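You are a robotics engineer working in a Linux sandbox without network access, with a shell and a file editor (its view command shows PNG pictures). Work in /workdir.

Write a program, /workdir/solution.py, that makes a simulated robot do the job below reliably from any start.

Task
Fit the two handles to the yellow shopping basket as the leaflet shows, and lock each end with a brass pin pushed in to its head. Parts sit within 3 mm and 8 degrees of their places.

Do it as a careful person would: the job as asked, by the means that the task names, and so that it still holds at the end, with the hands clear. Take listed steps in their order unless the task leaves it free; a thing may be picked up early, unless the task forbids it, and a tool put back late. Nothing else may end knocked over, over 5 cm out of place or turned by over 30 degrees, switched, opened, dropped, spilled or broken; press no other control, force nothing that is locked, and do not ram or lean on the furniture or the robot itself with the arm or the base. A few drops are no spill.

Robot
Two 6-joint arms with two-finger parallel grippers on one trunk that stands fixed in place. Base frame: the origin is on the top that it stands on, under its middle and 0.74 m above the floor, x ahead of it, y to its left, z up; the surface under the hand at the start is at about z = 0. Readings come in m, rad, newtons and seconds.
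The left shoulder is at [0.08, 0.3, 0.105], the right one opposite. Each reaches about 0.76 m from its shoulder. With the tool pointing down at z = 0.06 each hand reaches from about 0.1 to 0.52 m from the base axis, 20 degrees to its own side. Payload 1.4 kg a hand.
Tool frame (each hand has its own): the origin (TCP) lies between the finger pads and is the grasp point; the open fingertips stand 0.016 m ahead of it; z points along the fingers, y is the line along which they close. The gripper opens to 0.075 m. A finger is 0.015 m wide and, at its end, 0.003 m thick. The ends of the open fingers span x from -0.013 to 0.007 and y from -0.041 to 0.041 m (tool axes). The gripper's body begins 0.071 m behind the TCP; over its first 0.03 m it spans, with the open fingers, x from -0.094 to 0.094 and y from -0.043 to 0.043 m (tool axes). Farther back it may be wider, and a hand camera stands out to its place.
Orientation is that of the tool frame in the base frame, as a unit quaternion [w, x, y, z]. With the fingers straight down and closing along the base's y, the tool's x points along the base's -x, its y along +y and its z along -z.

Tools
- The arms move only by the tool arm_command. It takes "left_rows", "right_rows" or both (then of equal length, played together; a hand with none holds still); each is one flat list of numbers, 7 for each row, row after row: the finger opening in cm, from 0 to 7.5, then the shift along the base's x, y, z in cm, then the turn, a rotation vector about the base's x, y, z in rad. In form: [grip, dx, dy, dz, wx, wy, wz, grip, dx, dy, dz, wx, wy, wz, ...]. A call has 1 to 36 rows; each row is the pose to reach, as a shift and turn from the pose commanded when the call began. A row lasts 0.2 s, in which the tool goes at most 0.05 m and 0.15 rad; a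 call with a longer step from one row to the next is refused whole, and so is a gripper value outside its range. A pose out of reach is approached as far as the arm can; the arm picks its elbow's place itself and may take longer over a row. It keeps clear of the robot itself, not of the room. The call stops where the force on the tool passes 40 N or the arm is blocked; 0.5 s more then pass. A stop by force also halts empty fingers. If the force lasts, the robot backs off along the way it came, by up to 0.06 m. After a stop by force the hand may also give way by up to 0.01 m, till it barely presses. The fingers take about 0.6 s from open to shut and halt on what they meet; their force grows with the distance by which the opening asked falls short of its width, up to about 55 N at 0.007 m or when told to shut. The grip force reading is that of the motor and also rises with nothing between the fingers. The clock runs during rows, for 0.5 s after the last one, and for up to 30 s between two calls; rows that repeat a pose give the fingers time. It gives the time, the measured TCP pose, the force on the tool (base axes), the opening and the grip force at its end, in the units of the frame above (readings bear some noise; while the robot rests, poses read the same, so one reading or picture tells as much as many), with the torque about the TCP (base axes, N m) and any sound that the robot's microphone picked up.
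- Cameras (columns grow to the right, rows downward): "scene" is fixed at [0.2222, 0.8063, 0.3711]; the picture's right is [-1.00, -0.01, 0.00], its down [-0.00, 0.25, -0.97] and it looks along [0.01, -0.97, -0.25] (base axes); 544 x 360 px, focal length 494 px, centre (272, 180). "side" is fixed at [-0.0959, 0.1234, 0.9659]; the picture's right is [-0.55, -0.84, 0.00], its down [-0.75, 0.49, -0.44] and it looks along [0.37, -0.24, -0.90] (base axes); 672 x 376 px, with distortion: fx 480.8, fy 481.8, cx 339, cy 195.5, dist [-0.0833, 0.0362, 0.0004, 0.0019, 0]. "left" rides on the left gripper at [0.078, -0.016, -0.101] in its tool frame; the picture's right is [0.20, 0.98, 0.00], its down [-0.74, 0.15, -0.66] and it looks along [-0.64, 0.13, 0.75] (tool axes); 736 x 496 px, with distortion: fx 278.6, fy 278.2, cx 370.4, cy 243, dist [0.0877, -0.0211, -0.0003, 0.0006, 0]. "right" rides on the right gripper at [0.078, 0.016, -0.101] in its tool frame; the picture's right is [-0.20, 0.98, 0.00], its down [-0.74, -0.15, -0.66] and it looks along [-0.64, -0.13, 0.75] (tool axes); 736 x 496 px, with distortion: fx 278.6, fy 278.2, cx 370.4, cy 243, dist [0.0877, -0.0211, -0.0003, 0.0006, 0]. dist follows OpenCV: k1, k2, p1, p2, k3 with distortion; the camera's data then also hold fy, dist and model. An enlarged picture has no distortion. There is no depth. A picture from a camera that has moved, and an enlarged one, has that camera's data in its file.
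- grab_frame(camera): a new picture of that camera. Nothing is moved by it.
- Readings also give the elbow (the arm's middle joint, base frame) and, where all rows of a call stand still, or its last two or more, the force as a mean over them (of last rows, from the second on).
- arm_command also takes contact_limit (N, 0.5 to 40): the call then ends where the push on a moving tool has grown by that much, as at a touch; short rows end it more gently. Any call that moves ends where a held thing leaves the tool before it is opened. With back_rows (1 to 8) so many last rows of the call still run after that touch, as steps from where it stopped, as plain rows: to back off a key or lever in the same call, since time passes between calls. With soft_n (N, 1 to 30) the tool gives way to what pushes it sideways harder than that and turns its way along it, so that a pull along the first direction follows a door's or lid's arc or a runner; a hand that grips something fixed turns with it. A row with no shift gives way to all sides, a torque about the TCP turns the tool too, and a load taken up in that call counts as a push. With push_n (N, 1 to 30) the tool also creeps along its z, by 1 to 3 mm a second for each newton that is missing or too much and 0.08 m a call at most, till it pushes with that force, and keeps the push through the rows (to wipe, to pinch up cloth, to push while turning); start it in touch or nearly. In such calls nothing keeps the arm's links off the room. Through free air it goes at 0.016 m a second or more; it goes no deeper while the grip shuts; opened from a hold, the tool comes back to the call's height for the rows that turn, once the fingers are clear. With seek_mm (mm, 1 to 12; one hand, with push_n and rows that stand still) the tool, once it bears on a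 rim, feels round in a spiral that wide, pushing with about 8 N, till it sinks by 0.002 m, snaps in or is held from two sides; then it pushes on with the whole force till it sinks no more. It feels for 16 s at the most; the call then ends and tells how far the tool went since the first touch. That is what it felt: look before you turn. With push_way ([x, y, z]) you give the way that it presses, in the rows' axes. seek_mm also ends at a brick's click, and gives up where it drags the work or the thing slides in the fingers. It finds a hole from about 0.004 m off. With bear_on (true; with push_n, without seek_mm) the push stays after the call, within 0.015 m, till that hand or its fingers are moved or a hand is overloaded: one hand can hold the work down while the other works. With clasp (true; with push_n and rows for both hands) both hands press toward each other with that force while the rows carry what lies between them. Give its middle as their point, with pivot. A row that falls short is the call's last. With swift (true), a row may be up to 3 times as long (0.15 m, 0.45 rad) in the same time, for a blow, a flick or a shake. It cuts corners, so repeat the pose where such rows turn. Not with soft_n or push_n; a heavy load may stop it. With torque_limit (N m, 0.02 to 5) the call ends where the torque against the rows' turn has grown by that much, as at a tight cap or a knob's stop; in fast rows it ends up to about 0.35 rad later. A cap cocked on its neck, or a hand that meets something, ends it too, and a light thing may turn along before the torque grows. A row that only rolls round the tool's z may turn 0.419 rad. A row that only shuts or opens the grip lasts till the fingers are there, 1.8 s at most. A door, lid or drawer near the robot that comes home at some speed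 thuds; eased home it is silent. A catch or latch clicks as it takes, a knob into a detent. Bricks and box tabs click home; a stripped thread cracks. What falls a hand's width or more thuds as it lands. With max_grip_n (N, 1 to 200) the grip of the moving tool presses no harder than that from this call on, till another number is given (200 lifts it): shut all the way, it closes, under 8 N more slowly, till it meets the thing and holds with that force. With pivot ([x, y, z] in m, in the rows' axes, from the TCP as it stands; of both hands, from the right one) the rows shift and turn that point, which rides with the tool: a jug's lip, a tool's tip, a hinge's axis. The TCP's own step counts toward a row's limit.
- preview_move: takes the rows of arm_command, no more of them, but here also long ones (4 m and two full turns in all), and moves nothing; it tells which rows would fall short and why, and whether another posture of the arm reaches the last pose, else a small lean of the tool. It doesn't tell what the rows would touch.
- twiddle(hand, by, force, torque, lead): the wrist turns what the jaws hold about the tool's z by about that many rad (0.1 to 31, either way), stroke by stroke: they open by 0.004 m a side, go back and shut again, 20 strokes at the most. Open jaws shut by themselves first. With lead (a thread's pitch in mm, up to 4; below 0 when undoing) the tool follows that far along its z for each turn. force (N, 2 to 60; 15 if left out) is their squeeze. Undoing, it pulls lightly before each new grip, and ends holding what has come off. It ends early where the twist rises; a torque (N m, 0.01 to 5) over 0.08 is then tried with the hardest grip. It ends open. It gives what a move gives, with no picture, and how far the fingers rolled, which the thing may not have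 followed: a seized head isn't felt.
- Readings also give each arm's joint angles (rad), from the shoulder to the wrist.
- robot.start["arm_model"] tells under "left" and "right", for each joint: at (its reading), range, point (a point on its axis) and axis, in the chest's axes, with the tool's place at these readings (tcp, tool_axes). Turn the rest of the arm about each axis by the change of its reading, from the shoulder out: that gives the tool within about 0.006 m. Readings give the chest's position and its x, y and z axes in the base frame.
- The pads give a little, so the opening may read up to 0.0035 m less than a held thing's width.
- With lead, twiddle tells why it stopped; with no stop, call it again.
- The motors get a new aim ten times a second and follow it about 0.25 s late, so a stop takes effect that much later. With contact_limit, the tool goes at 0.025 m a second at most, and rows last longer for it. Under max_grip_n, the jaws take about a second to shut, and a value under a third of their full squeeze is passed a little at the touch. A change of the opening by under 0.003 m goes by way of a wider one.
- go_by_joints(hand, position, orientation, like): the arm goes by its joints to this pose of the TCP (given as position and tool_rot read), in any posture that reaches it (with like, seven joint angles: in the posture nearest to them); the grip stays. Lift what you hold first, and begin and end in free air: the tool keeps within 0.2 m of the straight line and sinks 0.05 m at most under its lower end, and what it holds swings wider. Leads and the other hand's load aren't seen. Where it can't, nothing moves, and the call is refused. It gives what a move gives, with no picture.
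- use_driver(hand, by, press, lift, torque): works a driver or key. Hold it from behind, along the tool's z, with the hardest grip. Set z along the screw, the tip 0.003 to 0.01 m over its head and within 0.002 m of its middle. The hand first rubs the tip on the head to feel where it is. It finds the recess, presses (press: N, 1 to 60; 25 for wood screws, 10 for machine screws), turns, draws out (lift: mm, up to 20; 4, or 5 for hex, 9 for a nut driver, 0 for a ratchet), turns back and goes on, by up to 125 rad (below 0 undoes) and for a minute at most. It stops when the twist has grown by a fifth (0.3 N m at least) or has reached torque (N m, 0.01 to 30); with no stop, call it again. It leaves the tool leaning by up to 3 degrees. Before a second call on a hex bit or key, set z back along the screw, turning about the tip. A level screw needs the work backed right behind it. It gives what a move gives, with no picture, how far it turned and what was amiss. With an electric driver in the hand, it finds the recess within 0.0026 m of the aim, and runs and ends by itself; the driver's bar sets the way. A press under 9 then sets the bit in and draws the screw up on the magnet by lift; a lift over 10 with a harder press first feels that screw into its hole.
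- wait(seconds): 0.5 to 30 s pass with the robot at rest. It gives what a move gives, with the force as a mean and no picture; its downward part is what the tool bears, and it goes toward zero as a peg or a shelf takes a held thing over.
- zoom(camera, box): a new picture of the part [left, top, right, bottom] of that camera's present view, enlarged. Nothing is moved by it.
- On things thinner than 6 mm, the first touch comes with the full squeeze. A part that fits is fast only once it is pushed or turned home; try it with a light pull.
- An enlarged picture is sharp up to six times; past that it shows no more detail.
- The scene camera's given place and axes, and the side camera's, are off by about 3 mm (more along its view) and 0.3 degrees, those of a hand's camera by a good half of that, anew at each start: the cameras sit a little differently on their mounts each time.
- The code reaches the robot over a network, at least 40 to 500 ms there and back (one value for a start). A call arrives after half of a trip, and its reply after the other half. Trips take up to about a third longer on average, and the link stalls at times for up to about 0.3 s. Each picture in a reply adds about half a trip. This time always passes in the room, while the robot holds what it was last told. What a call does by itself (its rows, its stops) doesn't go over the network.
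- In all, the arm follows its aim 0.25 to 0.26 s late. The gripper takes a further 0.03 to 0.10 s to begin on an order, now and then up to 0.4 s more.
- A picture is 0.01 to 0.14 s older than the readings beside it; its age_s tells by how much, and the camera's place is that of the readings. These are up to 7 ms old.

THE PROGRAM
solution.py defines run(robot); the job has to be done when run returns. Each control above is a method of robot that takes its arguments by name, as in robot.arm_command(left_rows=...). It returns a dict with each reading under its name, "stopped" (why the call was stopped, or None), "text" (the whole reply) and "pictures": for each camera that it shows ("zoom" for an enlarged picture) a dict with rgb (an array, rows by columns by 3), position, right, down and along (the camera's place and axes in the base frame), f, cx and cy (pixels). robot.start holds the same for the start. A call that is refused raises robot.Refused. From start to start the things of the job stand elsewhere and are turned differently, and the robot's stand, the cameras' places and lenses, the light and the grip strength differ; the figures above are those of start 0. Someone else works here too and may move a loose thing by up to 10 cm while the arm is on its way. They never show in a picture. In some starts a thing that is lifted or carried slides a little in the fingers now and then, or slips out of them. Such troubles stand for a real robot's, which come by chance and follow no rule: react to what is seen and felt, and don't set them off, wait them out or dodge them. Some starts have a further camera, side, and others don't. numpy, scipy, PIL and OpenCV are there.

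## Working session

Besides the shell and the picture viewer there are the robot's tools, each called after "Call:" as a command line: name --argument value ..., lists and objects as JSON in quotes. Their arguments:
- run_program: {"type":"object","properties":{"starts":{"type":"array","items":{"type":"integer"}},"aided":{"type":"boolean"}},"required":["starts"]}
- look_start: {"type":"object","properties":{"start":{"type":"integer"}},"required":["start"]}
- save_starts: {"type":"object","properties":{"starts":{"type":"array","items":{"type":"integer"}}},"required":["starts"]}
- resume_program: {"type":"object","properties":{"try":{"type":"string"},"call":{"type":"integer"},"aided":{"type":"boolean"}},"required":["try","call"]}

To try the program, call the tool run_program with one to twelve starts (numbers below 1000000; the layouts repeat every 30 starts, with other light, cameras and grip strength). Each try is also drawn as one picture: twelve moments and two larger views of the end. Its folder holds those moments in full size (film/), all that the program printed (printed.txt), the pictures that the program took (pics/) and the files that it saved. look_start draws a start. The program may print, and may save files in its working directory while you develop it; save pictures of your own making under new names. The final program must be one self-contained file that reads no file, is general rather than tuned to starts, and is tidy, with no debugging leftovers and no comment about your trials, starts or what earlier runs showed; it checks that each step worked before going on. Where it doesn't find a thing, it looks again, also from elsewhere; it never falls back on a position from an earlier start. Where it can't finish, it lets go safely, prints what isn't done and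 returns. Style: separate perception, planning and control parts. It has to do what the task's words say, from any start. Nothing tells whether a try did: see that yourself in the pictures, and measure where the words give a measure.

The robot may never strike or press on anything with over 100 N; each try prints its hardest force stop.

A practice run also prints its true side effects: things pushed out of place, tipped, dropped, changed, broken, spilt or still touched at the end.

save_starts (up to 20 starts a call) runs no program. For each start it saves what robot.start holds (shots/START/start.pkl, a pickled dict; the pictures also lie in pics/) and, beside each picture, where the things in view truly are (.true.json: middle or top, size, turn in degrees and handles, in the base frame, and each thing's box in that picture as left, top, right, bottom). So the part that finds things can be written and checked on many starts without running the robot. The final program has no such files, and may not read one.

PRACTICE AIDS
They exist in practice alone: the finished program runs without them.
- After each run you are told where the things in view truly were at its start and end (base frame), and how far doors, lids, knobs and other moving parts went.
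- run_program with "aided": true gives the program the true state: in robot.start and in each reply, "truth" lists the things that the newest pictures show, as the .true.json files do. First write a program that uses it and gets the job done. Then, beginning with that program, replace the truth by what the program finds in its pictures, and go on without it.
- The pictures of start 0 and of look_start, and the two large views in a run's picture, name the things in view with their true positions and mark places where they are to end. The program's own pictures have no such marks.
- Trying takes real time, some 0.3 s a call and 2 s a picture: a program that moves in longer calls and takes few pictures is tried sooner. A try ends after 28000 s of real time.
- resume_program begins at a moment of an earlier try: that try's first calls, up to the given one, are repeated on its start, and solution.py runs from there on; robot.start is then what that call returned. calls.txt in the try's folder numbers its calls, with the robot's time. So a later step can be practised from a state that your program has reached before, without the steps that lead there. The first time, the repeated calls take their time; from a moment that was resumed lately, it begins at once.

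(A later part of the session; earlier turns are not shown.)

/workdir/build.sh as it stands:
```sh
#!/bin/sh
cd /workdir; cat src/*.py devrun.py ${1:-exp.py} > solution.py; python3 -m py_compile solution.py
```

```bash
cd /workdir && cat src/80_steps.py
```

```text
# =============================================================================
# Control: taking things and putting them down
# =============================================================================

def shut_on(arm, grip, widest=0.0):
    """Shuts the fingers and checks by their opening that they hold the thing."""
    arm.grip(0)
    trace('gap', arm.gap, 'of', grip.width)
    if not max(grip.width - 4 * MM, 1.2 * MM) < arm.gap < max(grip.width + 2 * MM, widest):
        arm.grip(grip.opening)
        raise Stuck("the fingers did not get a proper hold")


def lift_out(station, arm, plan, tool, balls, height):
    """Takes over what the fingers have shut on, with the tool at that pose in its frame, and lifts it."""
    arm.held = Held(inverse(tool), balls, arm.tool @ inverse(tool))
    station.scene = station.scene.without(plan.thing)
    arm.way_out = height * EZ
    arm.withdraw()


def let_go(arm, opening, way_out):
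    arm.held, arm.way_out = None, way_out
    arm.grip(opening)
    arm.withdraw()


def set_down(station, arm, place):
    """Lowers what the hand holds to that pose until it is borne, and lets it go."""
    tool = place @ inverse(arm.held.frame)
    station.move_to(arm, shifted(tool, 0.04 * EZ))
    arm.way_out = 0.04 * EZ
    arm.line(shifted(tool, 0.024 * EZ))
    arm.settle(shifted(tool, 0.024 * EZ))
    arm.creep(shifted(tool, -3 * MM * EZ), -EZ, np.zeros(3), step=6 * MM)
    upright_thing = arm.held.balls is HANDLE_BALLS
    let_go(arm, arm.gap + 0.012, -HANDLE_BACK * arm.tool[:3, 2] if upright_thing else 0.04 * EZ)


def close_in_on_pin(station, arm, plan):
    """Goes down by sight to just above the pin. Gives its pose, and the eye from which that was last seen."""
    pin, eye = plan.thing, None
    for height in (LOOK_HEIGHT, 7 * MM):
        seen = station.sight_pin(arm, station.picture(arm), pin[:3, 3])
        if seen is not None:
            if length(seen[:2, 3] - plan.thing[:2, 3]) > 0.012 or abs(wrap(yaw_of(seen) - yaw_of(plan.thing))) > 0.2:
                plan.thing[:] = lying(seen)
                raise Replan("a pin lies elsewhere")
            pin, eye = upright(*seen[:2, 3], yaw_of(seen), seen[2, 3]), arm.camera[:3, 3]
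        elif height < LOOK_HEIGHT and eye is None:
            raise Stuck("a pin is no longer where it was")
        arm.way_out = (ABOVE_PIN - height) * EZ
        arm.line(shifted(pin @ plan.grip.open, height * EZ), step=0.008)
        arm.settle(shifted(pin @ plan.grip.open, height * EZ), within=MM, tries=2)
    return pin, eye


def take_pin(station, plan, widest=0.0):
    """Sets the fingertips on the table astride the pin, and lifts it. Gives the arm.

    The touch tells the table's height, and so how far along the line of sight the pin lies.
    """
    arm, grip = station.bring_out(plan.side), plan.grip
    arm.opening = grip.opening
    station.move_to(arm, shifted(plan.thing @ grip.open, ABOVE_PIN * EZ))
    seen, eye = close_in_on_pin(station, arm, plan)
    pin, sight = seen, seen[:3, 3] - eye
    for tries_left in (2, 1, 0):
        lag = arm.touch_down(pin @ grip.open)
        rise = np.clip(arm.lowest() + HEAD_RADIUS - seen[2, 3], -4 * MM, 4 * MM)
        pin = shifted(seen, sight * rise / sight[2])
        miss = (arm.tool - pin @ grip.open)[:3, 3]
        trace('down', 'rise %.1f lag %.1f' % (rise * 1e3, lag * 1e3), (miss @ pin[:3, :3] * 1e3).round(1), arm.force)
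        if (length(miss[:2]) < 2.2 * MM and miss[2] < 3 * MM) or not tries_left:
            break
        arm.line(shifted(arm.tool, (lag + 4 * MM) * EZ))
        arm.settle(shifted(pin @ grip.open, 4 * MM * EZ), within=MM, tries=2)
    shut_on(arm, grip, widest)
    offset = (inverse(pin @ grip.open) @ arm.tool)[:3, 3] * (1, 0, 1)
    lift_out(station, arm, plan, grip.shut @ pose(offset), PIN_BALLS, ABOVE_PIN + lag)
    return arm


def shift_pin(station, plan):
    arm = take_pin(station, plan, widest=0.019)
    set_down(station, arm, plan.goal)
    station.scene.pins.append(plan.goal)
    seen = station.sight_pin(arm, station.picture(arm), plan.goal[:3, 3])
    if seen is not None:
        plan.goal[:] = lying(seen)


def slide_basket(station, plan):
    arm, grip = station.bring_out(plan.side), plan.grip
    arm.opening = grip.opening
    station.move_to(arm, plan.thing @ grip.open @ pose(-RIM_BACK * EZ))
    basket = station.look_at_basket(arm)[1]
    if length(basket[:3, 3] - plan.thing[:3, 3]) > 0.01:
        raise Replan("the basket stands elsewhere")
    arm.way_out = -RIM_BACK * arm.tool[:3, 2]
    arm.line(basket @ grip.open, step=0.008)
    arm.settle(basket @ grip.open, within=MM)
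    shut_on(arm, grip)
    held = inverse(plan.thing) @ arm.tool
    arm.follow(between(plan.thing, plan.goal, int(length(six(inverse(plan.thing) @ plan.goal) * (1, 1, 1, 0.15, 0.15, 0.15)) / 0.005) + 2)[1:] @ held)
    station.scene.basket = plan.goal
    let_go(arm, grip.opening, -RIM_BACK * arm.tool[:3, 2])
    station.look_at_basket(arm, touched=True)
    trace('slid', inverse(plan.goal) @ station.scene.basket)


# =============================================================================
# Control: handles
# =============================================================================

def take_handle(station, plan):
    arm, grip = station.bring_out(plan.side), plan.grip
    arm.opening = grip.opening
    station.move_to(arm, plan.thing @ grip.open @ pose(-HANDLE_BACK * EZ))
    handle = station.sight_handle(arm, station.look(arm)[0], plan.thing)
    if handle is None:
        raise Stuck("a handle is no longer where it was")
    arm.way_out = -HANDLE_BACK * arm.tool[:3, 2]
    arm.line(handle @ grip.open, step=0.008)
    arm.settle(handle @ grip.open)
    shut_on(arm, grip)
    lift_out(station, arm, plan, grip.shut, HANDLE_BALLS, HANDLE_LIFT)
    return arm


def guide_handle(station, arm, place, touched=False):
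    """Looks at the held handle with the other hand. Gives its seat, and how far each leg's end is from its own."""
    watcher = station.other(arm)
    picture, basket = station.look_at_basket(watcher, touched)
    handle = station.sight_handle(watcher, picture, arm.tool @ arm.held.frame, in_fingers(arm.held.frame))
    if handle is None:
        raise Stuck("the handle does not show in the fingers")
    arm.held.frame = inverse(arm.tool) @ handle
    misses = carry(inverse(basket @ place) @ handle, LEG_ENDS) - LEG_ENDS
    trace('guide', (misses * 1e3).round(1).ravel(), arm.force, truths('basket handle'))
    return basket @ place, misses


def sink_handle(station, arm, place, goal, height):
    """Lowers the held handle to that height over its seat. Gives the seat anew, and how high the higher leg still is."""
    arm.creep(shifted(goal, height * EZ) @ inverse(arm.held.frame), -EZ, arm.held.frame[:3, 3], step=4.5 * MM)
    goal, misses = guide_handle(station, arm, place, touched=True)
    return goal, misses[:, 2].max()


def enter_sockets(station, arm, place):
    """Lines the legs up over their sockets and lowers their ends into them. Tells whether both went in."""
    for _ in range(5):
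        goal, misses = guide_handle(station, arm, place)
        if np.abs(misses[:, :2]).max() < MM and np.abs(misses[:, 2] - HANDLE_HOVER).max() < 2 * MM:
            break
        tool = shifted(goal, HANDLE_HOVER * EZ) @ inverse(arm.held.frame)
        arm.line(tool, step=0.005)
        arm.settle(tool, point=arm.held.frame[:3, 3])
    arm.way_out = 0.014 * EZ
    if sink_handle(station, arm, place, goal, HANDLE_HOVER - 0.012)[1] < SOCKET_TOP - SEATED_Z - 3.5 * MM:
        return True
    arm.withdraw()
    return False


def lower_handle(station, arm, place, face):
    """Lowers the handle in stages, then eases the grip so that it can right itself. Tells whether it is seated then."""
    goal, misses = guide_handle(station, arm, place)
    for height in (0.016, 6 * MM, -2 * MM):
        if height < misses[:, 2].min():
            goal, left = sink_handle(station, arm, place, goal, height)
            if left > height + 5 * MM:
                break
    arm.grip(arm.gap + 6 * MM)
    height = station.height_of_handle(station.other(arm), face)
    trace('eased', height, truths('basket handle'))
    if height is None or height < SEATED_WITHIN:
        return True
    arm.grip(0)
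    return False


def seat_handle(station, plan):
    """Takes the handle to its sockets, while the other hand's camera guides it, and lets it go there."""
    place, face = inverse(station.scene.basket) @ plan.goal, face_of(station.scene.basket, plan.goal)
    arm = take_handle(station, plan)
    station.move_to(arm, shifted(station.scene.basket @ place, (HANDLE_HOVER + 8 * MM) * EZ) @ plan.grip.shut)
    station.watch_handle([station.other(arm)], shifted(station.scene.basket @ place, HANDLE_HOVER / 2 * EZ))
    if not any(enter_sockets(station, arm, place) for _ in range(4)):
        raise Stuck("a handle does not go into its sockets")
    try:
        any(lower_handle(station, arm, place, face) for _ in range(3))
    finally:
        station.scene.fitted.append(face)
        let_go(arm, plan.grip.opening, -HANDLE_BACK * arm.tool[:3, 2])


# =============================================================================
# Control: pins
# =============================================================================

def line_up(station, arm, place, thing, out):
    """Brings a frame that rides with the hand's camera onto the hole's axis, that far out of the place in the basket."""
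    tip = carry(arm.mount @ thing, PIN_TIP * EX)
    station.look(arm)
    arm.line(station.scene.basket @ place @ pose(-(out + 3 * MM) * EX) @ inverse(arm.mount @ thing), step=0.006)
    for _ in range(4):
        station.look_at_basket(arm)
        goal = station.scene.basket @ place @ pose(-out * EX)
        miss = carry(inverse(goal) @ arm.camera @ thing, PIN_TIP * EX) - PIN_TIP * EX
        trace('line up', (miss * 1e3).round(1), inverse(goal) @ arm.camera @ thing, truths('brass pin'))
        if length(miss * (0.25, 0.7, 1)) < 0.7 * MM and not arm.twisted(goal @ inverse(arm.mount @ thing)):
            break
        arm.settle(goal @ inverse(arm.mount @ thing), within=0.5 * MM, point=tip)


def advance(station, arm, place, thing, out):
    """Advances a frame that rides with the camera to so far out of the place.

    Gives how far out it is then, and how far the place has given way.
    """
    home = station.scene.basket @ place
    arm.way_out = -(PIN_STANDOFF - out) * home[:3, 0]
    arm.creep(home @ pose(-out * EX) @ inverse(arm.mount @ thing), home[:3, 0], carry(arm.mount @ thing, PIN_TIP * EX))
    station.look_at_basket(arm, touched=True)
    from_home = inverse(station.scene.basket @ place)
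    trace('advance', '%.1f' % (out * 1e3), from_home @ arm.camera @ thing, 'gave %.1f' % (-(from_home @ home)[0, 3] * 1e3), arm.force, truths('brass pin'))
    return -(from_home @ arm.camera @ thing)[0, 3], -(from_home @ home)[0, 3]


def work_in(station, arm, place, pin):
    """Advances the held pin into its hole. Where the basket gives way instead, it tries higher and lower.

    Gives how far out the pin stays.
    """
    out, rise, step, rises = PIN_HOVER, 0.0, 6 * MM, [-1.3 * MM, 1.6 * MM, -2.6 * MM, 3 * MM]
    for _ in range(12):
        out, gave = advance(station, arm, shifted(place, rise * EZ), pin, max(out - step, -MM))
        stalled = gave > 1.2 * MM
        if out < MM or (stalled and (out < SAFE_IN_HOLE or not rises)):
            break
        step = 3 * MM if stalled else 5 * MM
        if stalled:
            rise = rises.pop(0)
            aim = shifted(station.scene.basket @ place, rise * EZ) @ pose(-(out + MM) * EX)
            arm.correct(aim @ inverse(arm.mount @ pin), carry(arm.mount @ pin, PIN_TIP * EX))
    return out


def enter_hole(station, arm, socket, near):
    """One try at bringing the held pin so deep into its hole that it stays there."""
    pin = station.sight_held_pin(arm, near)
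    held = inverse(arm.held.frame)
    plan = station.planner().insertion(arm.side, socket, Grip(held, held, 0, 2 * HEAD_RADIUS))
    if not plan:
        raise Stuck("the pin sits badly in the fingers")
    place = shifted(inverse(station.scene.basket) @ plan.goal, 0.3 * MM * EZ)
    station.move_to(arm, plan.goal @ pose(-PIN_STANDOFF * EX) @ held)
    line_up(station, arm, place, pin, PIN_HOVER)
    if work_in(station, arm, place, pin) < SAFE_IN_HOLE:
        return True
    arm.withdraw()
    return False


def insert_pin(station, plan):
    """Takes the pin to its socket and lets it go there."""
    socket = socket_of(station.scene.basket, plan.goal)
    near = joints_for(plan.side, plan.goal @ pose(-PIN_STANDOFF * EX) @ plan.grip.shut)
    arm = take_pin(station, plan)
    if not any(enter_hole(station, arm, socket, near) for _ in range(3)):
        raise Stuck("a pin does not go into its hole")
    station.scene.pinned.append(socket)
    let_go(arm, 0.02, arm.way_out)


def press_pin(station, plan):
    """Presses a pin home with shut fingertips, until the basket gives way."""
    arm = station.bring_out(plan.side)
    place, head = inverse(station.scene.basket) @ plan.goal, inverse(plan.grip.shut @ arm.mount)
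    arm.opening = 0.0
    station.move_to(arm, plan.goal @ pose(-PIN_STANDOFF * EX) @ plan.grip.shut)
    line_up(station, arm, place, head, 0.012)
    given = 0.0
    for out in MM * np.array([1, -1, -2.5, -4]):
        given += advance(station, arm, place, head, out)[1]
        if given > 1.5 * MM:
            break
    arm.withdraw()


def free_hand(station, arm):
    """After a failed step: gets the hand clear, and puts back what it still holds."""
    if arm.held is not None and arm.gap < 1.2 * MM:
        arm.held = None
    if arm.held is None and arm.opening < 0.02:
        arm.grip(0.02)
    arm.withdraw()
    if arm.held is not None:
        set_down(station, arm, arm.held.origin)
```

```bash
cd /workdir && ./build.sh && echo ok && cat src/10_base.py src/20_models.py src/70_arm.py src/90_job.py
```

```text
ok
"""Fits two handles to a woven basket and locks their four ends with brass pins."""

import copy
import itertools
from dataclasses import dataclass, field, replace

import cv2
import numpy as np
from scipy.spatial.transform import Rotation

# =============================================================================
# Rigid motions
# =============================================================================

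MM = 0.001
EX, EY, EZ = np.eye(3)
CUBE = np.array(list(itertools.product((-1, 1), repeat=3)))


def turn(rotvec):
    return Rotation.from_rotvec(np.array(rotvec, float)).as_matrix()


def rotvec(matrix):
    return Rotation.from_matrix(matrix[..., :3, :3]).as_rotvec()


def pose(position=(0, 0, 0), rotation=np.eye(3)):
    result = np.eye(4)
    result[:3, :3], result[:3, 3] = rotation, position
    return result


def upright(x, y, yaw, z=0.0):
    return pose((x, y, z), turn(yaw * EZ))


def inverse(frame):
    return np.linalg.inv(frame)


def carry(frame, points):
    """The points, given in the frame, in the axes that the frame is given in."""
    return np.asarray(points) @ frame[:3, :3].T + frame[:3, 3]


def nudge(step):
    """The motion of a six-vector: shift, then rotation vector."""
    return pose(step[:3], turn(step[3:]))


def six(frame):
    return np.r_[frame[:3, 3], rotvec(frame)]


def shifted(frame, shift):
    return pose(shift) @ frame


def yaw_of(frame):
    return np.arctan2(frame[1, 0], frame[0, 0])


def wrap(angle, period=2 * np.pi):
    return (angle + period / 2) % period - period / 2


def unit(vector):
    return vector / np.maximum(np.linalg.norm(vector, axis=-1, keepdims=True), 1e-12)


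def length(vector):
    return np.linalg.norm(vector, axis=-1)


# =============================================================================
# The parts and the gripper
# =============================================================================

YELLOW, WHITE, GREEN, TABLE = range(4)
COLOURS = np.array([(190, 158, 14), (170, 170, 168), (18, 120, 62), (95, 128, 95)], float)

# Basket: origin under its middle, x along the long walls, sockets on the walls at +y and -y.
PITCH, STRAP = 17.5 * MM, 15 * MM
BASKET_HALF = np.array([6 * PITCH, 4 * PITCH])
BASKET_HEIGHT, WEAVE_FOOT = 110 * MM, 2 * MM
SOCKET_X, SOCKET_HALF_WIDTH = 50 * MM, 12.25 * MM
SOCKET_BACK, SLOT_Y, SOCKET_FACE = 72 * MM, 80.5 * MM, 89.5 * MM
SOCKET_FOOT, HOLE_Z, SOCKET_TOP = 68 * MM, 88.5 * MM, 106.5 * MM
LEG_WIDTH, HANDLE_THICKNESS, ARCH_Z, HANDLE_HEIGHT = 14 * MM, 7 * MM, 62 * MM, 119 * MM
SEATED_Z, STORED_Z = 73.5 * MM, 5 * MM
HEAD_RADIUS, HEAD_HALF, SHANK_RADIUS, PIN_TIP = 5.4 * MM, 6.9 * MM, 2.45 * MM, 23.5 * MM
HOLDER_SIZE, HOLDER_OFFSET = np.array([144, 90, 24]) * MM, 25 * MM
LEAFLET_HALF, LEAFLET_SLOPE, LEAFLET_LEAN = 0.21, 0.3, 0.47


def socket_boxes():
    """Low and high corners of the four sockets."""
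    for x, side in itertools.product((-SOCKET_X, SOCKET_X), (-1, 1)):
        ys = sorted((side * SOCKET_BACK, side * SOCKET_FACE))
        yield (np.array([x - SOCKET_HALF_WIDTH, ys[0], SOCKET_FOOT]), np.array([x + SOCKET_HALF_WIDTH, ys[1], SOCKET_TOP]))


def weave_cells():
    """Each crossing of straps: middle, normal, the upper strap's direction and colour, the lower one's colour."""
    stripes = [(YELLOW, YELLOW, WHITE, WHITE), (WHITE, WHITE, YELLOW, YELLOW)]
    rows = (YELLOW, GREEN, YELLOW, YELLOW, GREEN, GREEN)
    for i, j in itertools.product(range(12), range(8)):
        middle = np.array([(i - 5.5) * PITCH, (j - 3.5) * PITCH, WEAVE_FOOT + 0.5 * MM])
        across, along = stripes[0][i % 4], stripes[1][j % 4]
        yield (middle, EZ, EY, across, along) if (i + j) % 2 else (middle, EZ, EX, along, across)
    for axis, side, outer in itertools.product((0, 1), (-1, 1), (True, False)):
        run, out, count = (EX, EY)[axis], side * (EY, EX)[axis], (12, 8)[axis]
        normal = out if outer else -out
        for i, k in itertools.product(range(count), range(6)):
            rim = k == 5
            middle = ((i - (count - 1) / 2) * PITCH * run + BASKET_HALF[1 - axis] * out
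                      + ((k + 0.5) * PITCH + WEAVE_FOOT) * EZ + (1.7 if rim else 0.7) * MM * normal)
            upright_on_top = (i % 2 == 0) == (side > 0) if rim else ((i + k) % 2 == 0) == outer
            if upright_on_top:
                yield middle, normal, EZ, stripes[axis][i % 4], rows[k]
            else:
                yield middle, normal, run, rows[k], rows[k] if rim else stripes[axis][i % 4]


# Gripper, in tool axes: convex pieces of one finger, with y counted from its pad.
FINGER_PIECES = [MM * np.array(piece) for piece in (
    [(5.5, 0, 16), (-5, 0, 16), (5.5, 3, 16), (-5, 3, 16), (5.5, 0, -6), (-27, 0, -6), (5.5, 6, -6), (-27, 6, -6)],
    [(5.5, 0, -6), (-27, 0, -6), (5.5, 6, -6), (-27, 6, -6), (5.5, 0, -62), (5.5, 26, -62), (5.5, 25, -46),
     (-52, 0, -29), (-52, 17, -29), (-52, 0, -62), (-52, 26, -62)],
    [(-52, 0, -29), (-52, 17, -29), (-52, 0, -62), (-52, 26, -62), (-94, 0, -46), (-94, 26, -46), (-94, 0, -71),
     (-94, 26, -71)])]
PALM = MM * np.array(list(itertools.product((-94, 8), (-45, 45), (-61, -92))))
CARRIAGE = MM * np.array(list(itertools.product((-94, 8), (0, 27), (-61, -72))))


def gripper_pieces(gap):
    fingers = [(piece + gap / 2 * EY) * (1, side, 1) for piece in [*FINGER_PIECES, CARRIAGE] for side in (-1, 1)]
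    return [*fingers, PALM]



# =============================================================================
# Control: one arm
# =============================================================================

class Stuck(Exception):
    """A step did not work."""


class Replan(Exception):
    """A thing was seen at another place than planned; the scene has been put right."""


@dataclass
class Held:
    """What a hand holds: its pose in the tool's axes, the balls that fill it, and where it was taken from."""
    frame: np.ndarray
    balls: np.ndarray
    origin: np.ndarray


class Arm:
    """Moves one arm and takes its camera's pictures. It is given true poses and corrects for the readings' errors."""

    def __init__(self, robot, name, calibration):
        self.robot, self.name, self.side, self.calibration = robot, name, SIDES[name], calibration
        self.angles = None
        self.read(robot.start)
        self.opening = min(OPEN, self.gap)
        self.given_mount = inverse(self.reading) @ Picture(robot.start["pictures"][name]).camera
        self.balance = white_balance(robot.start["pictures"][name]["rgb"])
        self.lens = self._picture(robot.start["pictures"][name], self.camera, 0.06)
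        self.lens.free = np.pad(self.lens.free[15:-15, 15:-15], 15)
        self.held = None
        # The shift that frees the hand while it is close to something.
        self.way_out = None

    def read(self, reply):
        w, *xyz = reply[f"{self.name}_tool_rot"]
        self.reading = pose(reply[f"{self.name}_position"], Rotation.from_quat([*xyz, w]).as_matrix())
        before, self.angles = self.angles, joints_for(self.side, self.reading)
        if before is not None:
            self.calibration.moved(self.side, self.angles - before)
        self.gap = reply[f"{self.name}_finger_gap"]
        self.force = np.array(reply[f"{self.name}_contact_force"])
        self.reply = reply

    @property
    def tool(self):
        return self.calibration.true_tool(self.side, self.angles)

    @property
    def joints(self):
        return joints_for(self.side, self.tool)

    @property
    def mount(self):
        return self.given_mount @ self.calibration.seat(self.side)

    @property
    def camera(self):
        return self.tool @ self.mount

    @property
    def load(self):
        return np.zeros((0, 4)) if self.held is None else np.c_[carry(self.held.frame, self.held.balls[:, :3]), self.held.balls[:, 3]]

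    def body(self):
        return arm_boxes(self.side, self.joints, self.gap)

    def boxes(self):
        """The arm and its load as obstacles."""
        return self.body() + [Box(self.tool @ pose(ball[:3]), np.full(3, ball[3])) for ball in self.load[::2]]

    def space(self, obstacles):
        return Space(self.side, obstacles, max(self.gap, self.opening), self.load, self.calibration.offsets(self.side))

    def rows(self, origin, poses):
        steps = [(self.opening * 100, *(100 * (p[:3, 3] - origin[:3, 3])), *rotvec(p @ inverse(origin))) for p in poses]
        return {f"{self.name}_rows": [round(float(value), 5) for step in steps for value in step]}

    def follow(self, tools, strict=True, **options):
        """Plays the poses as rows. Unless strict, the arm may fall short of them."""
        origin, poses = self.reading, self.calibration.read_tools(self.side, np.array(tools))
        if np.isnan(poses).any():
            raise Stuck(f"a pose is beyond the {self.name} arm's reach")
        for _ in range(len(poses)):
            turns = length(rotvec(poses[:36] @ inverse(origin)))
            count = int(np.argmax(np.r_[turns > 2.4, True]))
            self.read(self.robot.arm_command(**self.rows(origin, poses[:count]), **options))
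            origin, poses = poses[count - 1], poses[count:]
            short = any("out of reach" in key for key in self.reply) and length(origin[:3, 3] - self.reading[:3, 3]) > 6 * MM
            if (self.reply["stopped"] and not options) or (short and strict):
                raise Stuck(f"the {self.name} arm was stopped: {self.reply['stopped'] or 'out of reach'}")
            if short or self.reply["stopped"] or not len(poses):
                break

    def travel(self, corners, strict=True):
        """Goes along a way through joint space, slower at both of its ends and with a load."""
        fine = np.concatenate([np.linspace(a, b, 200) for a, b in zip(corners, corners[1:])])
        tools = tool_frame(self.side, fine)
        effort = np.maximum.reduce([length(np.diff(tools[:, :3, 3], axis=0)) / 0.04,
                                    length(rotvec(tools[1:] @ inverse(tools[:-1]))) / 0.13,
                                    np.abs(np.diff(fine, axis=0)).max(1) / 0.16]) * (1.5 if len(self.load) else 1)
        done = np.r_[0, np.cumsum(effort)]
        marks = np.linspace(0, done[-1], int(done[-1]) + 2)
        marks = np.sort(np.r_[marks[1:], marks[1] / 3, marks[-1] - marks[1] / 3])
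        self.follow(tools[np.minimum(np.searchsorted(done, marks), len(tools) - 1)], strict)

    def line(self, goal, step=0.015, **options):
        start = self.tool
        count = max(length(goal[:3, 3] - start[:3, 3]) / step, length(rotvec(goal @ inverse(start))) / 0.08)
        self.follow(between(start, goal, int(count) + 1)[1:], **options)

    def twisted(self, goal):
        return length(rotvec(goal @ inverse(self.tool))) > 0.015

    def correct(self, goal, point):
        """One step that brings the tool's point to that of the goal; a slight twist is left as it is."""
        self.line(goal if self.twisted(goal) else shifted(self.tool, carry(goal, point) - carry(self.tool, point)))

    def settle(self, goal, within=0.6 * MM, tries=4, point=(0, 0, 0)):
        """Corrects what friction leaves between the tool's point and that of the goal."""
        for _ in range(tries):
            if length(carry(goal, point) - carry(self.tool, point)) < within and not self.twisted(goal):
                break
            self.correct(goal, point)

    def creep(self, goal, direction, point, step=3 * MM):
        """Advances along the goal's line in short calls that correct each other, unless something blocks it."""
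        distance = (carry(goal, point) - carry(self.tool, point)) @ direction
        for left in np.linspace(distance, 0, int(abs(distance) / step) + 2)[1:]:
            if (carry(goal, point) - carry(self.tool, point)) @ direction - left > step + 3 * MM:
                break
            self.correct(shifted(goal, -left * direction), point)

    def touch_down(self, goal, step=2.5 * MM):
        """Sinks along the goal's upright line until the tool lags behind its orders. Gives that lag."""
        lag = 0.0
        for _ in range(8):
            height = self.tool[2, 3]
            self.line(shifted(self.tool, (*(goal - self.tool)[:2, 3], -step)))
            lag += step - (height - self.tool[2, 3])
            if lag > 4 * MM:
                break
        return lag

    def lowest(self):
        """The height of the fingertips' lowest corner."""
        return carry(self.tool, np.concatenate(gripper_pieces(self.gap)[:2]))[:, 2].min()

    def pause(self):
        self.read(self.robot.wait(seconds=0.5))

    def withdraw(self):
        way_out, self.way_out = self.way_out, None
        if way_out is not None:
            self.line(shifted(self.tool, way_out), step=0.008, strict=False)

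    def grip(self, opening, **options):
        self.opening = float(np.clip(opening, 0, OPEN))
        self.read(self.robot.arm_command(**self.rows(np.eye(4), [np.eye(4)]), **options))

    def picture(self):
        return self._picture(self.robot.grab_frame(camera=self.name)["pictures"][self.name], self.camera)

    def zoom(self, whole, points, margin=8):
        """An enlarged picture of the points; whole is a plain picture taken from here."""
        pixels = whole.pixels(points)
        size = np.array([whole.width, whole.height], float)
        low, high = np.clip(pixels.min(0) - margin, 0, size), np.clip(pixels.max(0) + margin, 0, size)
        half = size / 2 * np.clip(((high - low) / size).max(), 1 / 6, 0.9)
        middle = np.clip((low + high) / 2, half, size - half)
        box = [int(round(value)) for value in (*(middle - half), *(middle + half))]
        return self._picture(self.robot.zoom(camera=self.name, box=box)["pictures"]["zoom"], whole.camera).among(whole.hiding)

    def _picture(self, data, camera, margin=0.02):
        picture = Picture(data, self.balance)
        picture.camera = camera
        picture.cover([carry(camera @ inverse(self.mount), piece) for piece in gripper_pieces(self.gap)], margin)
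        return picture


# =============================================================================
# The job
# =============================================================================

MOST_STEPS, MOST_TROUBLES = 60, 8


class Job:
    """Does one step after another: first both handles, then the pins of the first handle, then those of the second."""

    def __init__(self, robot):
        self.robot, self.station = robot, Station(robot)
        # What has been seen in its place since the last step was done on it.
        self.seated, self.home = set(), set()
        self.reviewed = False
        self.last = 1.0

    def arms(self):
        """The arm that worked last, then the other one."""
        for side in (self.last, -self.last):
            yield self.station.bring_out(side)

    def carry_out(self, step, plan):
        trace('STEP', step.__name__, plan.side, 'room', plan.room, plan.grip.shut, 'penalty', plan.grip.penalty)
        self.last = plan.side
        step(self.station, plan)

    def make_room(self, socket=None):
        plan = self.station.planner().make_room(socket)
        if not plan:
            raise Stuck("no way to go on was found")
        self.carry_out(slide_basket, plan)

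    def confirm_handle(self, face):
        height = self.station.check_handle(self.arms(), face)
        trace('seated', height, truths('basket handle'))
        if height is None or height > SEATED_WITHIN:
            self.station.scene.fitted.remove(face)
            raise Stuck("a handle is not in its sockets")
        self.seated.add(face)

    def confirm_pin(self, socket):
        out = self.station.check_pin(self.arms(), socket)
        if out is None:
            self.station.scene.pinned.remove(socket)
            raise Stuck("a pin is not in its hole")
        if out < HOME_WITHIN:
            self.home.add(socket)
        elif plan := self.station.planner().push(socket, self.last):
            self.carry_out(press_pin, plan)
        else:
            self.make_room(socket)

    def next_handle(self):
        if not self.station.scene.handles:
            raise Stuck("a handle was not found")
        if plan := self.station.planner().next_handle():
            self.carry_out(seat_handle, plan)
            self.last = -plan.side
        else:
            self.make_room()

    def next_pin(self, sockets):
        if not self.station.scene.pins:
            raise Stuck("a pin was not found")
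        planner = self.station.planner()
        if plan := best_of(map(planner.lock, sockets)):
            self.carry_out(insert_pin, plan)
        elif plan := next(filter(None, map(planner.stage, sockets)), None):
            self.carry_out(shift_pin, plan)
        else:
            self.make_room(sockets[0])

    def step(self):
        """Does the next step. Tells whether there was one."""
        scene = self.station.scene
        empty = [(face, end) for face in scene.fitted for end in (-1, 1) if (face, end) not in scene.pinned]
        if unsure := [face for face in scene.fitted if face not in self.seated]:
            self.confirm_handle(unsure[0])
        elif len(scene.fitted) < 2:
            self.next_handle()
        elif unsure := [socket for socket in scene.pinned if socket not in self.home]:
            self.confirm_pin(unsure[0])
        elif empty:
            self.next_pin([socket for socket in empty if socket[0] == empty[0][0]])
        elif not self.reviewed:
            self.reviewed, self.home = True, {scene.pinned[-1]}
        else:
            return False
        return True

    def clear_hands(self):
        arms = sorted(self.station.arms.values(), key=lambda arm: arm.held is not None)
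        for action in (lambda arm: arm.held is None and free_hand(self.station, arm),
                       lambda arm: arm.held is None and self.station.rest(arm),
                       lambda arm: free_hand(self.station, arm), self.station.rest):
            for arm in arms:
                try:
                    action(arm)
                except (Stuck, self.robot.Refused) as trouble:
                    print(f"While clearing the {arm.name} hand: {trouble}.")

    def work(self):
        troubles, surveyed = 0, False
        for _ in range(MOST_STEPS):
            try:
                if self.station.scene.basket is None:
                    self.station.get_bearings()
                if not surveyed:
                    self.station.survey()
                    keep(self.station)
                    surveyed = True
                if not self.step():
                    break
            except Replan as change:
                trace('REPLAN', change)
                for arm in self.station.arms.values():
                    arm.withdraw()
            except (Stuck, self.robot.Refused) as trouble:
                print(f"Trouble: {trouble}.", TAP[0].n)
                trace('TROUBLE', trouble)
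                troubles, surveyed = troubles + 1, False
                if troubles > MOST_TROUBLES:
                    break
                self.clear_hands()
                self.station.daring = 3 * MM * troubles
        self.clear_hands()

    def report(self):
        handles, pins = 2 - len(self.seated), 4 - len(self.home)
        print(f"Not done: {handles} of 2 handles and {pins} of 4 pins." if handles or pins else "Both handles are fitted and locked.")
```

Call:
run_program --starts '[0,1,2,3,4,5,6,7]' --aided true

```text
start 0: the program ran to its end; ended at 373 s after 247 calls; force stops 0; side effects: none; picture: runs/023_start0/film.png
truly, at the start (base frame, m): shopping basket middle [0.208, -0.104, 0.055], turned -78.0 degrees; basket handle middle [0.216, 0.07, 0.065], turned -69.0 degrees; brass pin middle [0.333, 0.098, 0.006], turned 71.0 degrees; brass pin middle [0.373, -0.026, 0.006], turned -106.0 degrees; basket handle middle [0.309, -0.286, 0.065], turned -83.0 degrees; brass pin middle [0.187, -0.28, 0.006], turned 163.0 degrees; brass pin middle [0.365, -0.089, 0.006], turned 143.0 degrees; wing nut middle [0.325, 0.32, 0.01], turned -70.0 degrees; wing nut middle [0.325, 0.245, 0.01], turned -20.0 degrees; handle holder middle [0.312, -0.31, 0.012], turned -83.0 degrees; brass spacer middle [0.265, 0.275, 0.011], turned -90.0 degrees; brass spacer middle [0.265, 0.325, 0.011], turned -90.0 degrees; strap guide middle [0.265, 0.22, 0.017], turned -90.0 degrees; roller middle [0.2, 0.305, 0.011], turned -90.0 degrees; roller middle [0.2, 0.235, 0.011], turned -90.0 degrees; cover plate middle [0.376, 0.51, 0.017], turned -90.0 degrees
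truly, at the end (base frame, m): shopping basket middle [0.279, -0.072, 0.107], turned 38.0 degrees; basket handle middle [0.166, -0.061, 0.106], turned 39.0 degrees; brass pin middle [0.332, 0.093, 0.006], turned -129.0 degrees; brass pin middle [0.382, -0.083, 0.006], turned -50.0 degrees; basket handle middle [0.293, 0.04, 0.106], turned 38.0 degrees; brass pin middle [0.187, -0.28, 0.006], turned 163.0 degrees; brass pin middle [0.383, -0.104, 0.006], turned -39.0 degrees; brass spacer middle [0.265, 0.325, 0.011], turned -90.0 degrees; handle holder middle [0.312, -0.31, 0.012], turned -83.0 degrees; brass spacer middle [0.265, 0.275, 0.011], turned -90.0 degrees; wing nut middle [0.325, 0.32, 0.01], turned -70.0 degrees; roller middle [0.2, 0.305, 0.011], turned -90.0 degrees; strap guide middle [0.265, 0.22, 0.017], turned -90.0 degrees; wing nut middle [0.325, 0.245, 0.01], turned -20.0 degrees; roller middle [0.2, 0.235, 0.011], turned -90.0 degrees; straightener base middle [0.26, 0.523, 0.03], turned -90.0 degrees
Trouble: the pin does not show between the fingers. 236
Not done: 0 of 2 handles and 4 of 4 pins.
real 675 s cpu 112 calls 247 sim 372.6

start 1: the program ran to its end; ended at 399 s after 296 calls; force stops 0; side effects: none; picture: runs/023_start1/film.png
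truly, at the start (base frame, m): shopping basket middle [0.372, 0.046, 0.055], turned -92.0 degrees; basket handle middle [0.275, 0.198, 0.065], turned -95.0 degrees; brass pin middle [0.155, 0.083, 0.006], turned 69.0 degrees; brass pin middle [0.167, 0.196, 0.006], turned -95.0 degrees; basket handle middle [0.254, -0.106, 0.065], turned -87.0 degrees; brass pin middle [0.214, 0.029, 0.006], turned 148.0 degrees; brass pin middle [0.369, -0.145, 0.006], turned 77.0 degrees; wing nut middle [0.325, 0.395, 0.01], turned -20.0 degrees; handle holder middle [0.278, 0.223, 0.012], turned -95.0 degrees; strap guide middle [0.265, 0.37, 0.017], turned -90.0 degrees; brass spacer middle [0.265, 0.425, 0.011], turned -90.0 degrees; wing nut middle [0.325, 0.47, 0.01], turned -70.0 degrees; roller middle [0.2, 0.385, 0.011], turned -90.0 degrees; leaflet middle [0.607, 0.173, 0.133], turned -91.0 degrees; handle holder middle [0.255, -0.131, 0.012], turned -87.0 degrees; brass spacer middle [0.265, 0.475, 0.011], turned -90.0 degrees
truly, at the end (base frame, m): shopping basket middle [0.373, 0.051, 0.055], turned -85.0 degrees; basket handle middle [0.367, 0.131, 0.133], turned -85.0 degrees; brass pin middle [0.155, 0.086, 0.005], turned 67.0 degrees; brass pin middle [0.33, -0.041, 0.089], turned 2.0 degrees; basket handle middle [0.38, -0.03, 0.133], turned -85.0 degrees; brass pin middle [0.214, 0.029, 0.006], turned 148.0 degrees; brass pin middle [0.43, -0.033, 0.089], turned 5.0 degrees; strap guide middle [0.265, 0.37, 0.017], turned -90.0 degrees; roller middle [0.2, 0.385, 0.011], turned -90.0 degrees; brass spacer middle [0.265, 0.425, 0.011], turned -90.0 degrees; wing nut middle [0.325, 0.395, 0.01], turned -20.0 degrees; handle holder middle [0.278, 0.223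, 0.012], turned -95.0 degrees; roller middle [0.2, 0.455, 0.011], turned -90.0 degrees; brass spacer middle [0.265, 0.475, 0.011], turned -90.0 degrees; wing nut middle [0.325, 0.47, 0.01], turned -70.0 degrees; handle holder middle [0.255, -0.131, 0.012], turned -87.0 degrees
Trouble: no place to look at the pin. 285
Not done: 0 of 2 handles and 2 of 4 pins.
real 638 s cpu 65 calls 296 sim 398.7

start 2: the program ran to its end; ended at 365 s after 191 calls; force stops 0; side effects: none; picture: runs/023_start2/film.png
truly, at the start (base frame, m): shopping basket middle [0.329, 0.065, 0.055], turned -104.0 degrees; basket handle middle [0.257, 0.22, 0.065], turned -85.0 degrees; brass pin middle [0.417, 0.309, 0.006], turned -153.0 degrees; brass pin middle [0.368, 0.259, 0.006], turned 44.0 degrees; basket handle middle [0.257, -0.085, 0.065], turned -90.0 degrees; brass pin middle [0.087, -0.093, 0.006], turned 95.0 degrees; brass pin middle [0.362, -0.157, 0.006], turned -74.0 degrees; wing nut middle [0.325, 0.395, 0.01], turned -20.0 degrees; strap guide middle [0.265, 0.37, 0.017], turned -90.0 degrees; handle holder middle [0.255, 0.245, 0.012], turned -85.0 degrees; brass spacer middle [0.265, 0.425, 0.011], turned -90.0 degrees; wing nut middle [0.325, 0.47, 0.01], turned -70.0 degrees; roller middle [0.2, 0.385, 0.011], turned -90.0 degrees; brass spacer middle [0.265, 0.475, 0.011], turned -90.0 degrees; leaflet middle [0.574, 0.107, 0.133], turned -91.0 degrees; handle holder middle [0.257, -0.11, 0.012], turned -90.0 degrees
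truly, at the end (base frame, m): shopping basket middle [0.328, 0.063, 0.055], turned -104.0 degrees; basket handle middle [0.348, 0.142, 0.133], turned -104.0 degrees; brass pin middle [0.414, 0.307, 0.006], turned -153.0 degrees; brass pin middle [0.368, 0.259, 0.006], turned 44.0 degrees; basket handle middle [0.309, -0.015, 0.133], turned -104.0 degrees; brass pin middle [0.087, -0.093, 0.006], turned 95.0 degrees; strap guide middle [0.265, 0.37, 0.017], turned -90.0 degrees; wing nut middle [0.325, 0.395, 0.01], turned -20.0 degrees; handle holder middle [0.254, 0.244, 0.012], turned -85.0 degrees; brass spacer middle [0.265, 0.425, 0.011], turned -90.0 degrees; roller middle [0.2, 0.385, 0.011], turned -90.0 degrees; brass spacer middle [0.265, 0.475, 0.011], turned -90.0 degrees; roller middle [0.2, 0.455, 0.011], turned -90.0 degrees; wing nut middle [0.325, 0.47, 0.01], turned -70.0 degrees; handle holder middle [0.257, -0.11, 0.012], turned -90.0 degrees; leaflet middle [0.574, 0.107, 0.133], turned -91.0 degrees
Trouble: the basket is not in sight. 178
Not done: 0 of 2 handles and 4 of 4 pins.
real 556 s cpu 57 calls 191 sim 365.2

start 3: the program ran to its end; ended at 304 s after 226 calls; force stops 0; side effects: none; picture: runs/023_start3/film.png
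truly, at the start (base frame, m): shopping basket middle [0.294, 0.01, 0.055], turned -91.0 degrees; basket handle middle [0.223, 0.222, 0.065], turned -93.0 degrees; brass pin middle [0.162, -0.002, 0.006], turned -169.0 degrees; basket handle middle [0.325, -0.198, 0.065], turned -103.0 degrees; brass pin middle [0.065, -0.164, 0.006], turned 54.0 degrees; brass pin middle [0.318, -0.125, 0.006], turned -160.0 degrees; wing nut middle [0.325, 0.345, 0.01], turned -20.0 degrees; handle holder middle [0.32, -0.223, 0.012], turned -103.0 degrees; strap guide middle [0.265, 0.32, 0.017], turned -90.0 degrees; wing nut middle [0.325, 0.42, 0.01], turned -70.0 degrees; brass spacer middle [0.265, 0.375, 0.011], turned -90.0 degrees; handle holder middle [0.225, 0.247, 0.012], turned -93.0 degrees; brass spacer middle [0.265, 0.425, 0.011], turned -90.0 degrees; roller middle [0.2, 0.335, 0.011], turned -90.0 degrees; roller middle [0.2, 0.405, 0.011], turned -90.0 degrees; leaflet middle [0.566, 0.03, 0.133], turned -104.0 degrees
truly, at the end (base frame, m): shopping basket middle [0.294, 0.008, 0.055], turned -91.0 degrees; basket handle middle [0.295, 0.089, 0.133], turned -91.0 degrees; brass pin middle [0.162, -0.002, 0.006], turned -169.0 degrees; brass pin middle [0.245, 0.099, 0.089], turned -176.0 degrees; basket handle middle [0.293, -0.073, 0.133], turned -91.0 degrees; brass pin middle [0.065, -0.164, 0.006], turned 54.0 degrees; brass pin middle [0.318, -0.125, 0.006], turned -160.0 degrees; strap guide middle [0.265, 0.32, 0.017], turned -90.0 degrees; brass spacer middle [0.265, 0.375, 0.011], turned -90.0 degrees; wing nut middle [0.325, 0.345, 0.01], turned -20.0 degrees; roller middle [0.2, 0.335, 0.011], turned -90.0 degrees; brass spacer middle [0.265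, 0.425, 0.011], turned -90.0 degrees; handle holder middle [0.225, 0.247, 0.012], turned -93.0 degrees; wing nut middle [0.325, 0.42, 0.01], turned -70.0 degrees; roller middle [0.2, 0.405, 0.011], turned -90.0 degrees; handle holder middle [0.319, -0.223, 0.012], turned -103.0 degrees
Trouble: the basket is not in sight. 224
Not done: 0 of 2 handles and 4 of 4 pins.
real 530 s cpu 56 calls 226 sim 304.1

start 4: the program ran to its end; ended at 236 s after 166 calls; force stops 0; side effects: none; picture: runs/023_start4/film.png
truly, at the start (base frame, m): shopping basket middle [0.29, 0.06, 0.055], turned -90.0 degrees; basket handle middle [0.232, 0.252, 0.065], turned -105.0 degrees; brass pin middle [0.179, 0.183, 0.006], turned 66.0 degrees; brass pin middle [0.356, 0.186, 0.006], turned -8.0 degrees; basket handle middle [0.191, -0.13, 0.065], turned -96.0 degrees; brass pin middle [0.1, 0.061, 0.006], turned 173.0 degrees; brass pin middle [0.328, -0.09, 0.006], turned 86.0 degrees; wing nut middle [0.325, 0.395, 0.01], turned -20.0 degrees; strap guide middle [0.265, 0.37, 0.017], turned -90.0 degrees; handle holder middle [0.238, 0.276, 0.012], turned -105.0 degrees; brass spacer middle [0.265, 0.425, 0.011], turned -90.0 degrees; wing nut middle [0.325, 0.47, 0.01], turned -70.0 degrees; roller middle [0.2, 0.385, 0.011], turned -90.0 degrees; brass spacer middle [0.265, 0.475, 0.011], turned -90.0 degrees; leaflet middle [0.517, 0.057, 0.133], turned -91.0 degrees; roller middle [0.2, 0.455, 0.011], turned -90.0 degrees
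truly, at the end (base frame, m): shopping basket middle [0.29, 0.06, 0.055], turned -90.0 degrees; basket handle middle [0.291, 0.141, 0.133], turned -90.0 degrees; brass pin middle [0.179, 0.183, 0.006], turned 66.0 degrees; brass pin middle [0.356, 0.186, 0.006], turned -8.0 degrees; basket handle middle [0.29, -0.02, 0.133], turned -90.0 degrees; brass pin middle [0.1, 0.061, 0.006], turned 173.0 degrees; brass pin middle [0.341, -0.15, 0.006], turned -131.0 degrees; strap guide middle [0.265, 0.37, 0.017], turned -90.0 degrees; handle holder middle [0.238, 0.276, 0.012], turned -105.0 degrees; wing nut middle [0.325, 0.395, 0.01], turned -20.0 degrees; brass spacer middle [0.265, 0.425, 0.011], turned -90.0 degrees; roller middle [0.2, 0.385, 0.011], turned -90.0 degrees; brass spacer middle [0.265, 0.475, 0.011], turned -90.0 degrees; roller middle [0.2, 0.455, 0.011], turned -90.0 degrees; wing nut middle [0.325, 0.47, 0.01], turned -70.0 degrees; handle holder middle [0.188, -0.155, 0.012], turned -96.0 degrees
Trouble: a pin is no longer where it was. 164
Not done: 0 of 2 handles and 4 of 4 pins.
real 423 s cpu 48 calls 166 sim 235.7

start 5: the program ran to its end; ended at 524 s after 394 calls; force stops 0; side effects: none; picture: runs/023_start5/film.png
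truly, at the start (base frame, m): shopping basket middle [0.28, 0.047, 0.055], turned -91.0 degrees; basket handle middle [0.389, 0.271, 0.065], turned -65.0 degrees; brass pin middle [0.165, 0.214, 0.006], turned -149.0 degrees; brass pin middle [0.284, 0.174, 0.006], turned -81.0 degrees; basket handle middle [0.253, -0.091, 0.065], turned -86.0 degrees; brass pin middle [0.11, -0.143, 0.006], turned 73.0 degrees; brass pin middle [0.404, -0.136, 0.006], turned 37.0 degrees; handle holder middle [0.378, 0.294, 0.012], turned -65.0 degrees; wing nut middle [0.325, 0.395, 0.01], turned -20.0 degrees; strap guide middle [0.265, 0.37, 0.017], turned -90.0 degrees; brass spacer middle [0.265, 0.425, 0.011], turned -90.0 degrees; wing nut middle [0.325, 0.47, 0.01], turned -70.0 degrees; roller middle [0.2, 0.385, 0.011], turned -90.0 degrees; handle holder middle [0.254, -0.116, 0.012], turned -86.0 degrees; roller middle [0.2, 0.455, 0.011], turned -90.0 degrees; leaflet middle [0.586, 0.006, 0.133], turned -88.0 degrees
truly, at the end (base frame, m): shopping basket middle [0.284, 0.075, 0.055], turned -91.0 degrees; basket handle middle [0.285, 0.156, 0.133], turned -91.0 degrees; brass pin middle [0.211, 0.278, 0.005], turned 55.0 degrees; brass pin middle [0.284, 0.174, 0.006], turned -81.0 degrees; basket handle middle [0.283, -0.006, 0.133], turned -91.0 degrees; brass pin middle [0.233, -0.013, 0.089], turned -3.0 degrees; brass pin middle [0.333, -0.014, 0.089], turned 2.0 degrees; strap guide middle [0.265, 0.37, 0.017], turned -90.0 degrees; wing nut middle [0.325, 0.395, 0.01], turned -20.0 degrees; handle holder middle [0.378, 0.294, 0.012], turned -65.0 degrees; brass spacer middle [0.265, 0.425, 0.011], turned -90.0 degrees; roller middle [0.2, 0.385,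 0.011], turned -90.0 degrees; roller middle [0.2, 0.455, 0.011], turned -90.0 degrees; handle holder middle [0.254, -0.116, 0.012], turned -86.0 degrees
Trouble: the basket is not in sight. 382
Not done: 0 of 2 handles and 2 of 4 pins.
real 857 s cpu 84 calls 394 sim 523.9

start 6: the program ran to its end; ended at 280 s after 208 calls; force stops 0; side effects: none; picture: runs/023_start6/film.png
truly, at the start (base frame, m): shopping basket middle [0.29, 0.01, 0.055], turned -90.0 degrees; basket handle middle [0.268, 0.2, 0.065], turned -102.0 degrees; brass pin middle [0.197, 0.119, 0.006], turned -87.0 degrees; brass pin middle [0.389, 0.116, 0.006], turned 97.0 degrees; basket handle middle [0.235, -0.171, 0.065], turned -106.0 degrees; brass pin middle [0.095, 0.016, 0.006], turned 46.0 degrees; brass pin middle [0.354, -0.111, 0.006], turned -80.0 degrees; wing nut middle [0.325, 0.345, 0.01], turned -20.0 degrees; strap guide middle [0.265, 0.32, 0.017], turned -90.0 degrees; handle holder middle [0.273, 0.224, 0.012], turned -102.0 degrees; wing nut middle [0.325, 0.42, 0.01], turned -70.0 degrees; handle holder middle [0.228, -0.195, 0.012], turned -106.0 degrees; roller middle [0.2, 0.335, 0.011], turned -90.0 degrees; leaflet middle [0.573, 0.094, 0.133], turned -97.0 degrees; cover plate middle [0.376, 0.61, 0.017], turned -90.0 degrees; plate rest middle [0.375, 0.61, 0.007], turned -90.0 degrees
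truly, at the end (base frame, m): shopping basket middle [0.291, 0.008, 0.055], turned -91.0 degrees; basket handle middle [0.292, 0.088, 0.133], turned -91.0 degrees; brass pin middle [0.342, 0.095, 0.089], turned 180.0 degrees; brass pin middle [0.389, 0.116, 0.006], turned 97.0 degrees; basket handle middle [0.29, -0.073, 0.133], turned -91.0 degrees; brass pin middle [0.095, 0.016, 0.006], turned 46.0 degrees; brass pin middle [0.354, -0.111, 0.006], turned -80.0 degrees; strap guide middle [0.265, 0.32, 0.017], turned -90.0 degrees; brass spacer middle [0.265, 0.375, 0.011], turned -90.0 degrees; wing nut middle [0.325, 0.345, 0.01], turned -20.0 degrees; roller middle [0.2, 0.335, 0.011], turned -90.0 degrees; brass spacer middle [0.265, 0.425, 0.011], turned -90.0 degrees; roller middle [0.2, 0.405, 0.011], turned -90.0 degrees; handle holder middle [0.273, 0.224, 0.012], turned -102.0 degrees; wing nut middle [0.325, 0.42, 0.01], turned -70.0 degrees; handle holder middle [0.228, -0.196, 0.012], turned -106.0 degrees
Trouble: a pin is not in its hole. 207
Not done: 0 of 2 handles and 4 of 4 pins.
real 505 s cpu 61 calls 208 sim 280.5

start 7: the program ran to its end; ended at 511 s after 447 calls; force stops 0; side effects: none; picture: runs/023_start7/film.png
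truly, at the start (base frame, m): shopping basket middle [0.332, -0.052, 0.055], turned 84.0 degrees; basket handle middle [0.216, 0.095, 0.065], turned -87.0 degrees; brass pin middle [0.043, 0.146, 0.006], turned -19.0 degrees; brass pin middle [0.384, 0.179, 0.006], turned -118.0 degrees; basket handle middle [0.26, -0.215, 0.065], turned -90.0 degrees; brass pin middle [0.247, -0.364, 0.006], turned 139.0 degrees; brass pin middle [0.484, -0.251, 0.006], turned 55.0 degrees; wing nut middle [0.325, 0.295, 0.01], turned -20.0 degrees; wing nut middle [0.325, 0.37, 0.01], turned -70.0 degrees; strap guide middle [0.265, 0.27, 0.017], turned -90.0 degrees; brass spacer middle [0.265, 0.325, 0.011], turned -90.0 degrees; brass spacer middle [0.265, 0.375, 0.011], turned -90.0 degrees; handle holder middle [0.26, -0.24, 0.012], turned -90.0 degrees; roller middle [0.2, 0.285, 0.011], turned -90.0 degrees; roller middle [0.2, 0.355, 0.011], turned -90.0 degrees; handle holder middle [0.215, 0.12, 0.012], turned -87.0 degrees
truly, at the end (base frame, m): shopping basket middle [0.335, -0.05, 0.055], turned 85.0 degrees; basket handle middle [0.342, 0.03, 0.133], turned -95.0 degrees; brass pin middle [0.393, 0.033, 0.089], turned 175.0 degrees; brass pin middle [0.293, 0.043, 0.089], turned 174.0 degrees; basket handle middle [0.328, -0.131, 0.133], turned -95.0 degrees; brass pin middle [0.377, -0.143, 0.089], turned -4.0 degrees; brass pin middle [0.277, -0.134, 0.089], turned -4.0 degrees; strap guide middle [0.265, 0.27, 0.017], turned -90.0 degrees; brass spacer middle [0.265, 0.325, 0.011], turned -90.0 degrees; brass spacer middle [0.265, 0.375, 0.011], turned -90.0 degrees; wing nut middle [0.325, 0.295, 0.01], turned -20.0 degrees; wing nut middle [0.325,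 0.37, 0.01], turned -70.0 degrees; roller middle [0.2, 0.355, 0.011], turned -90.0 degrees; roller middle [0.2, 0.285, 0.011], turned -90.0 degrees; handle holder middle [0.26, -0.24, 0.012], turned -90.0 degrees; handle holder middle [0.215, 0.12, 0.012], turned -87.0 degrees
Both handles are fitted and locked.
real 909 s cpu 86 calls 447 sim 511.0
```

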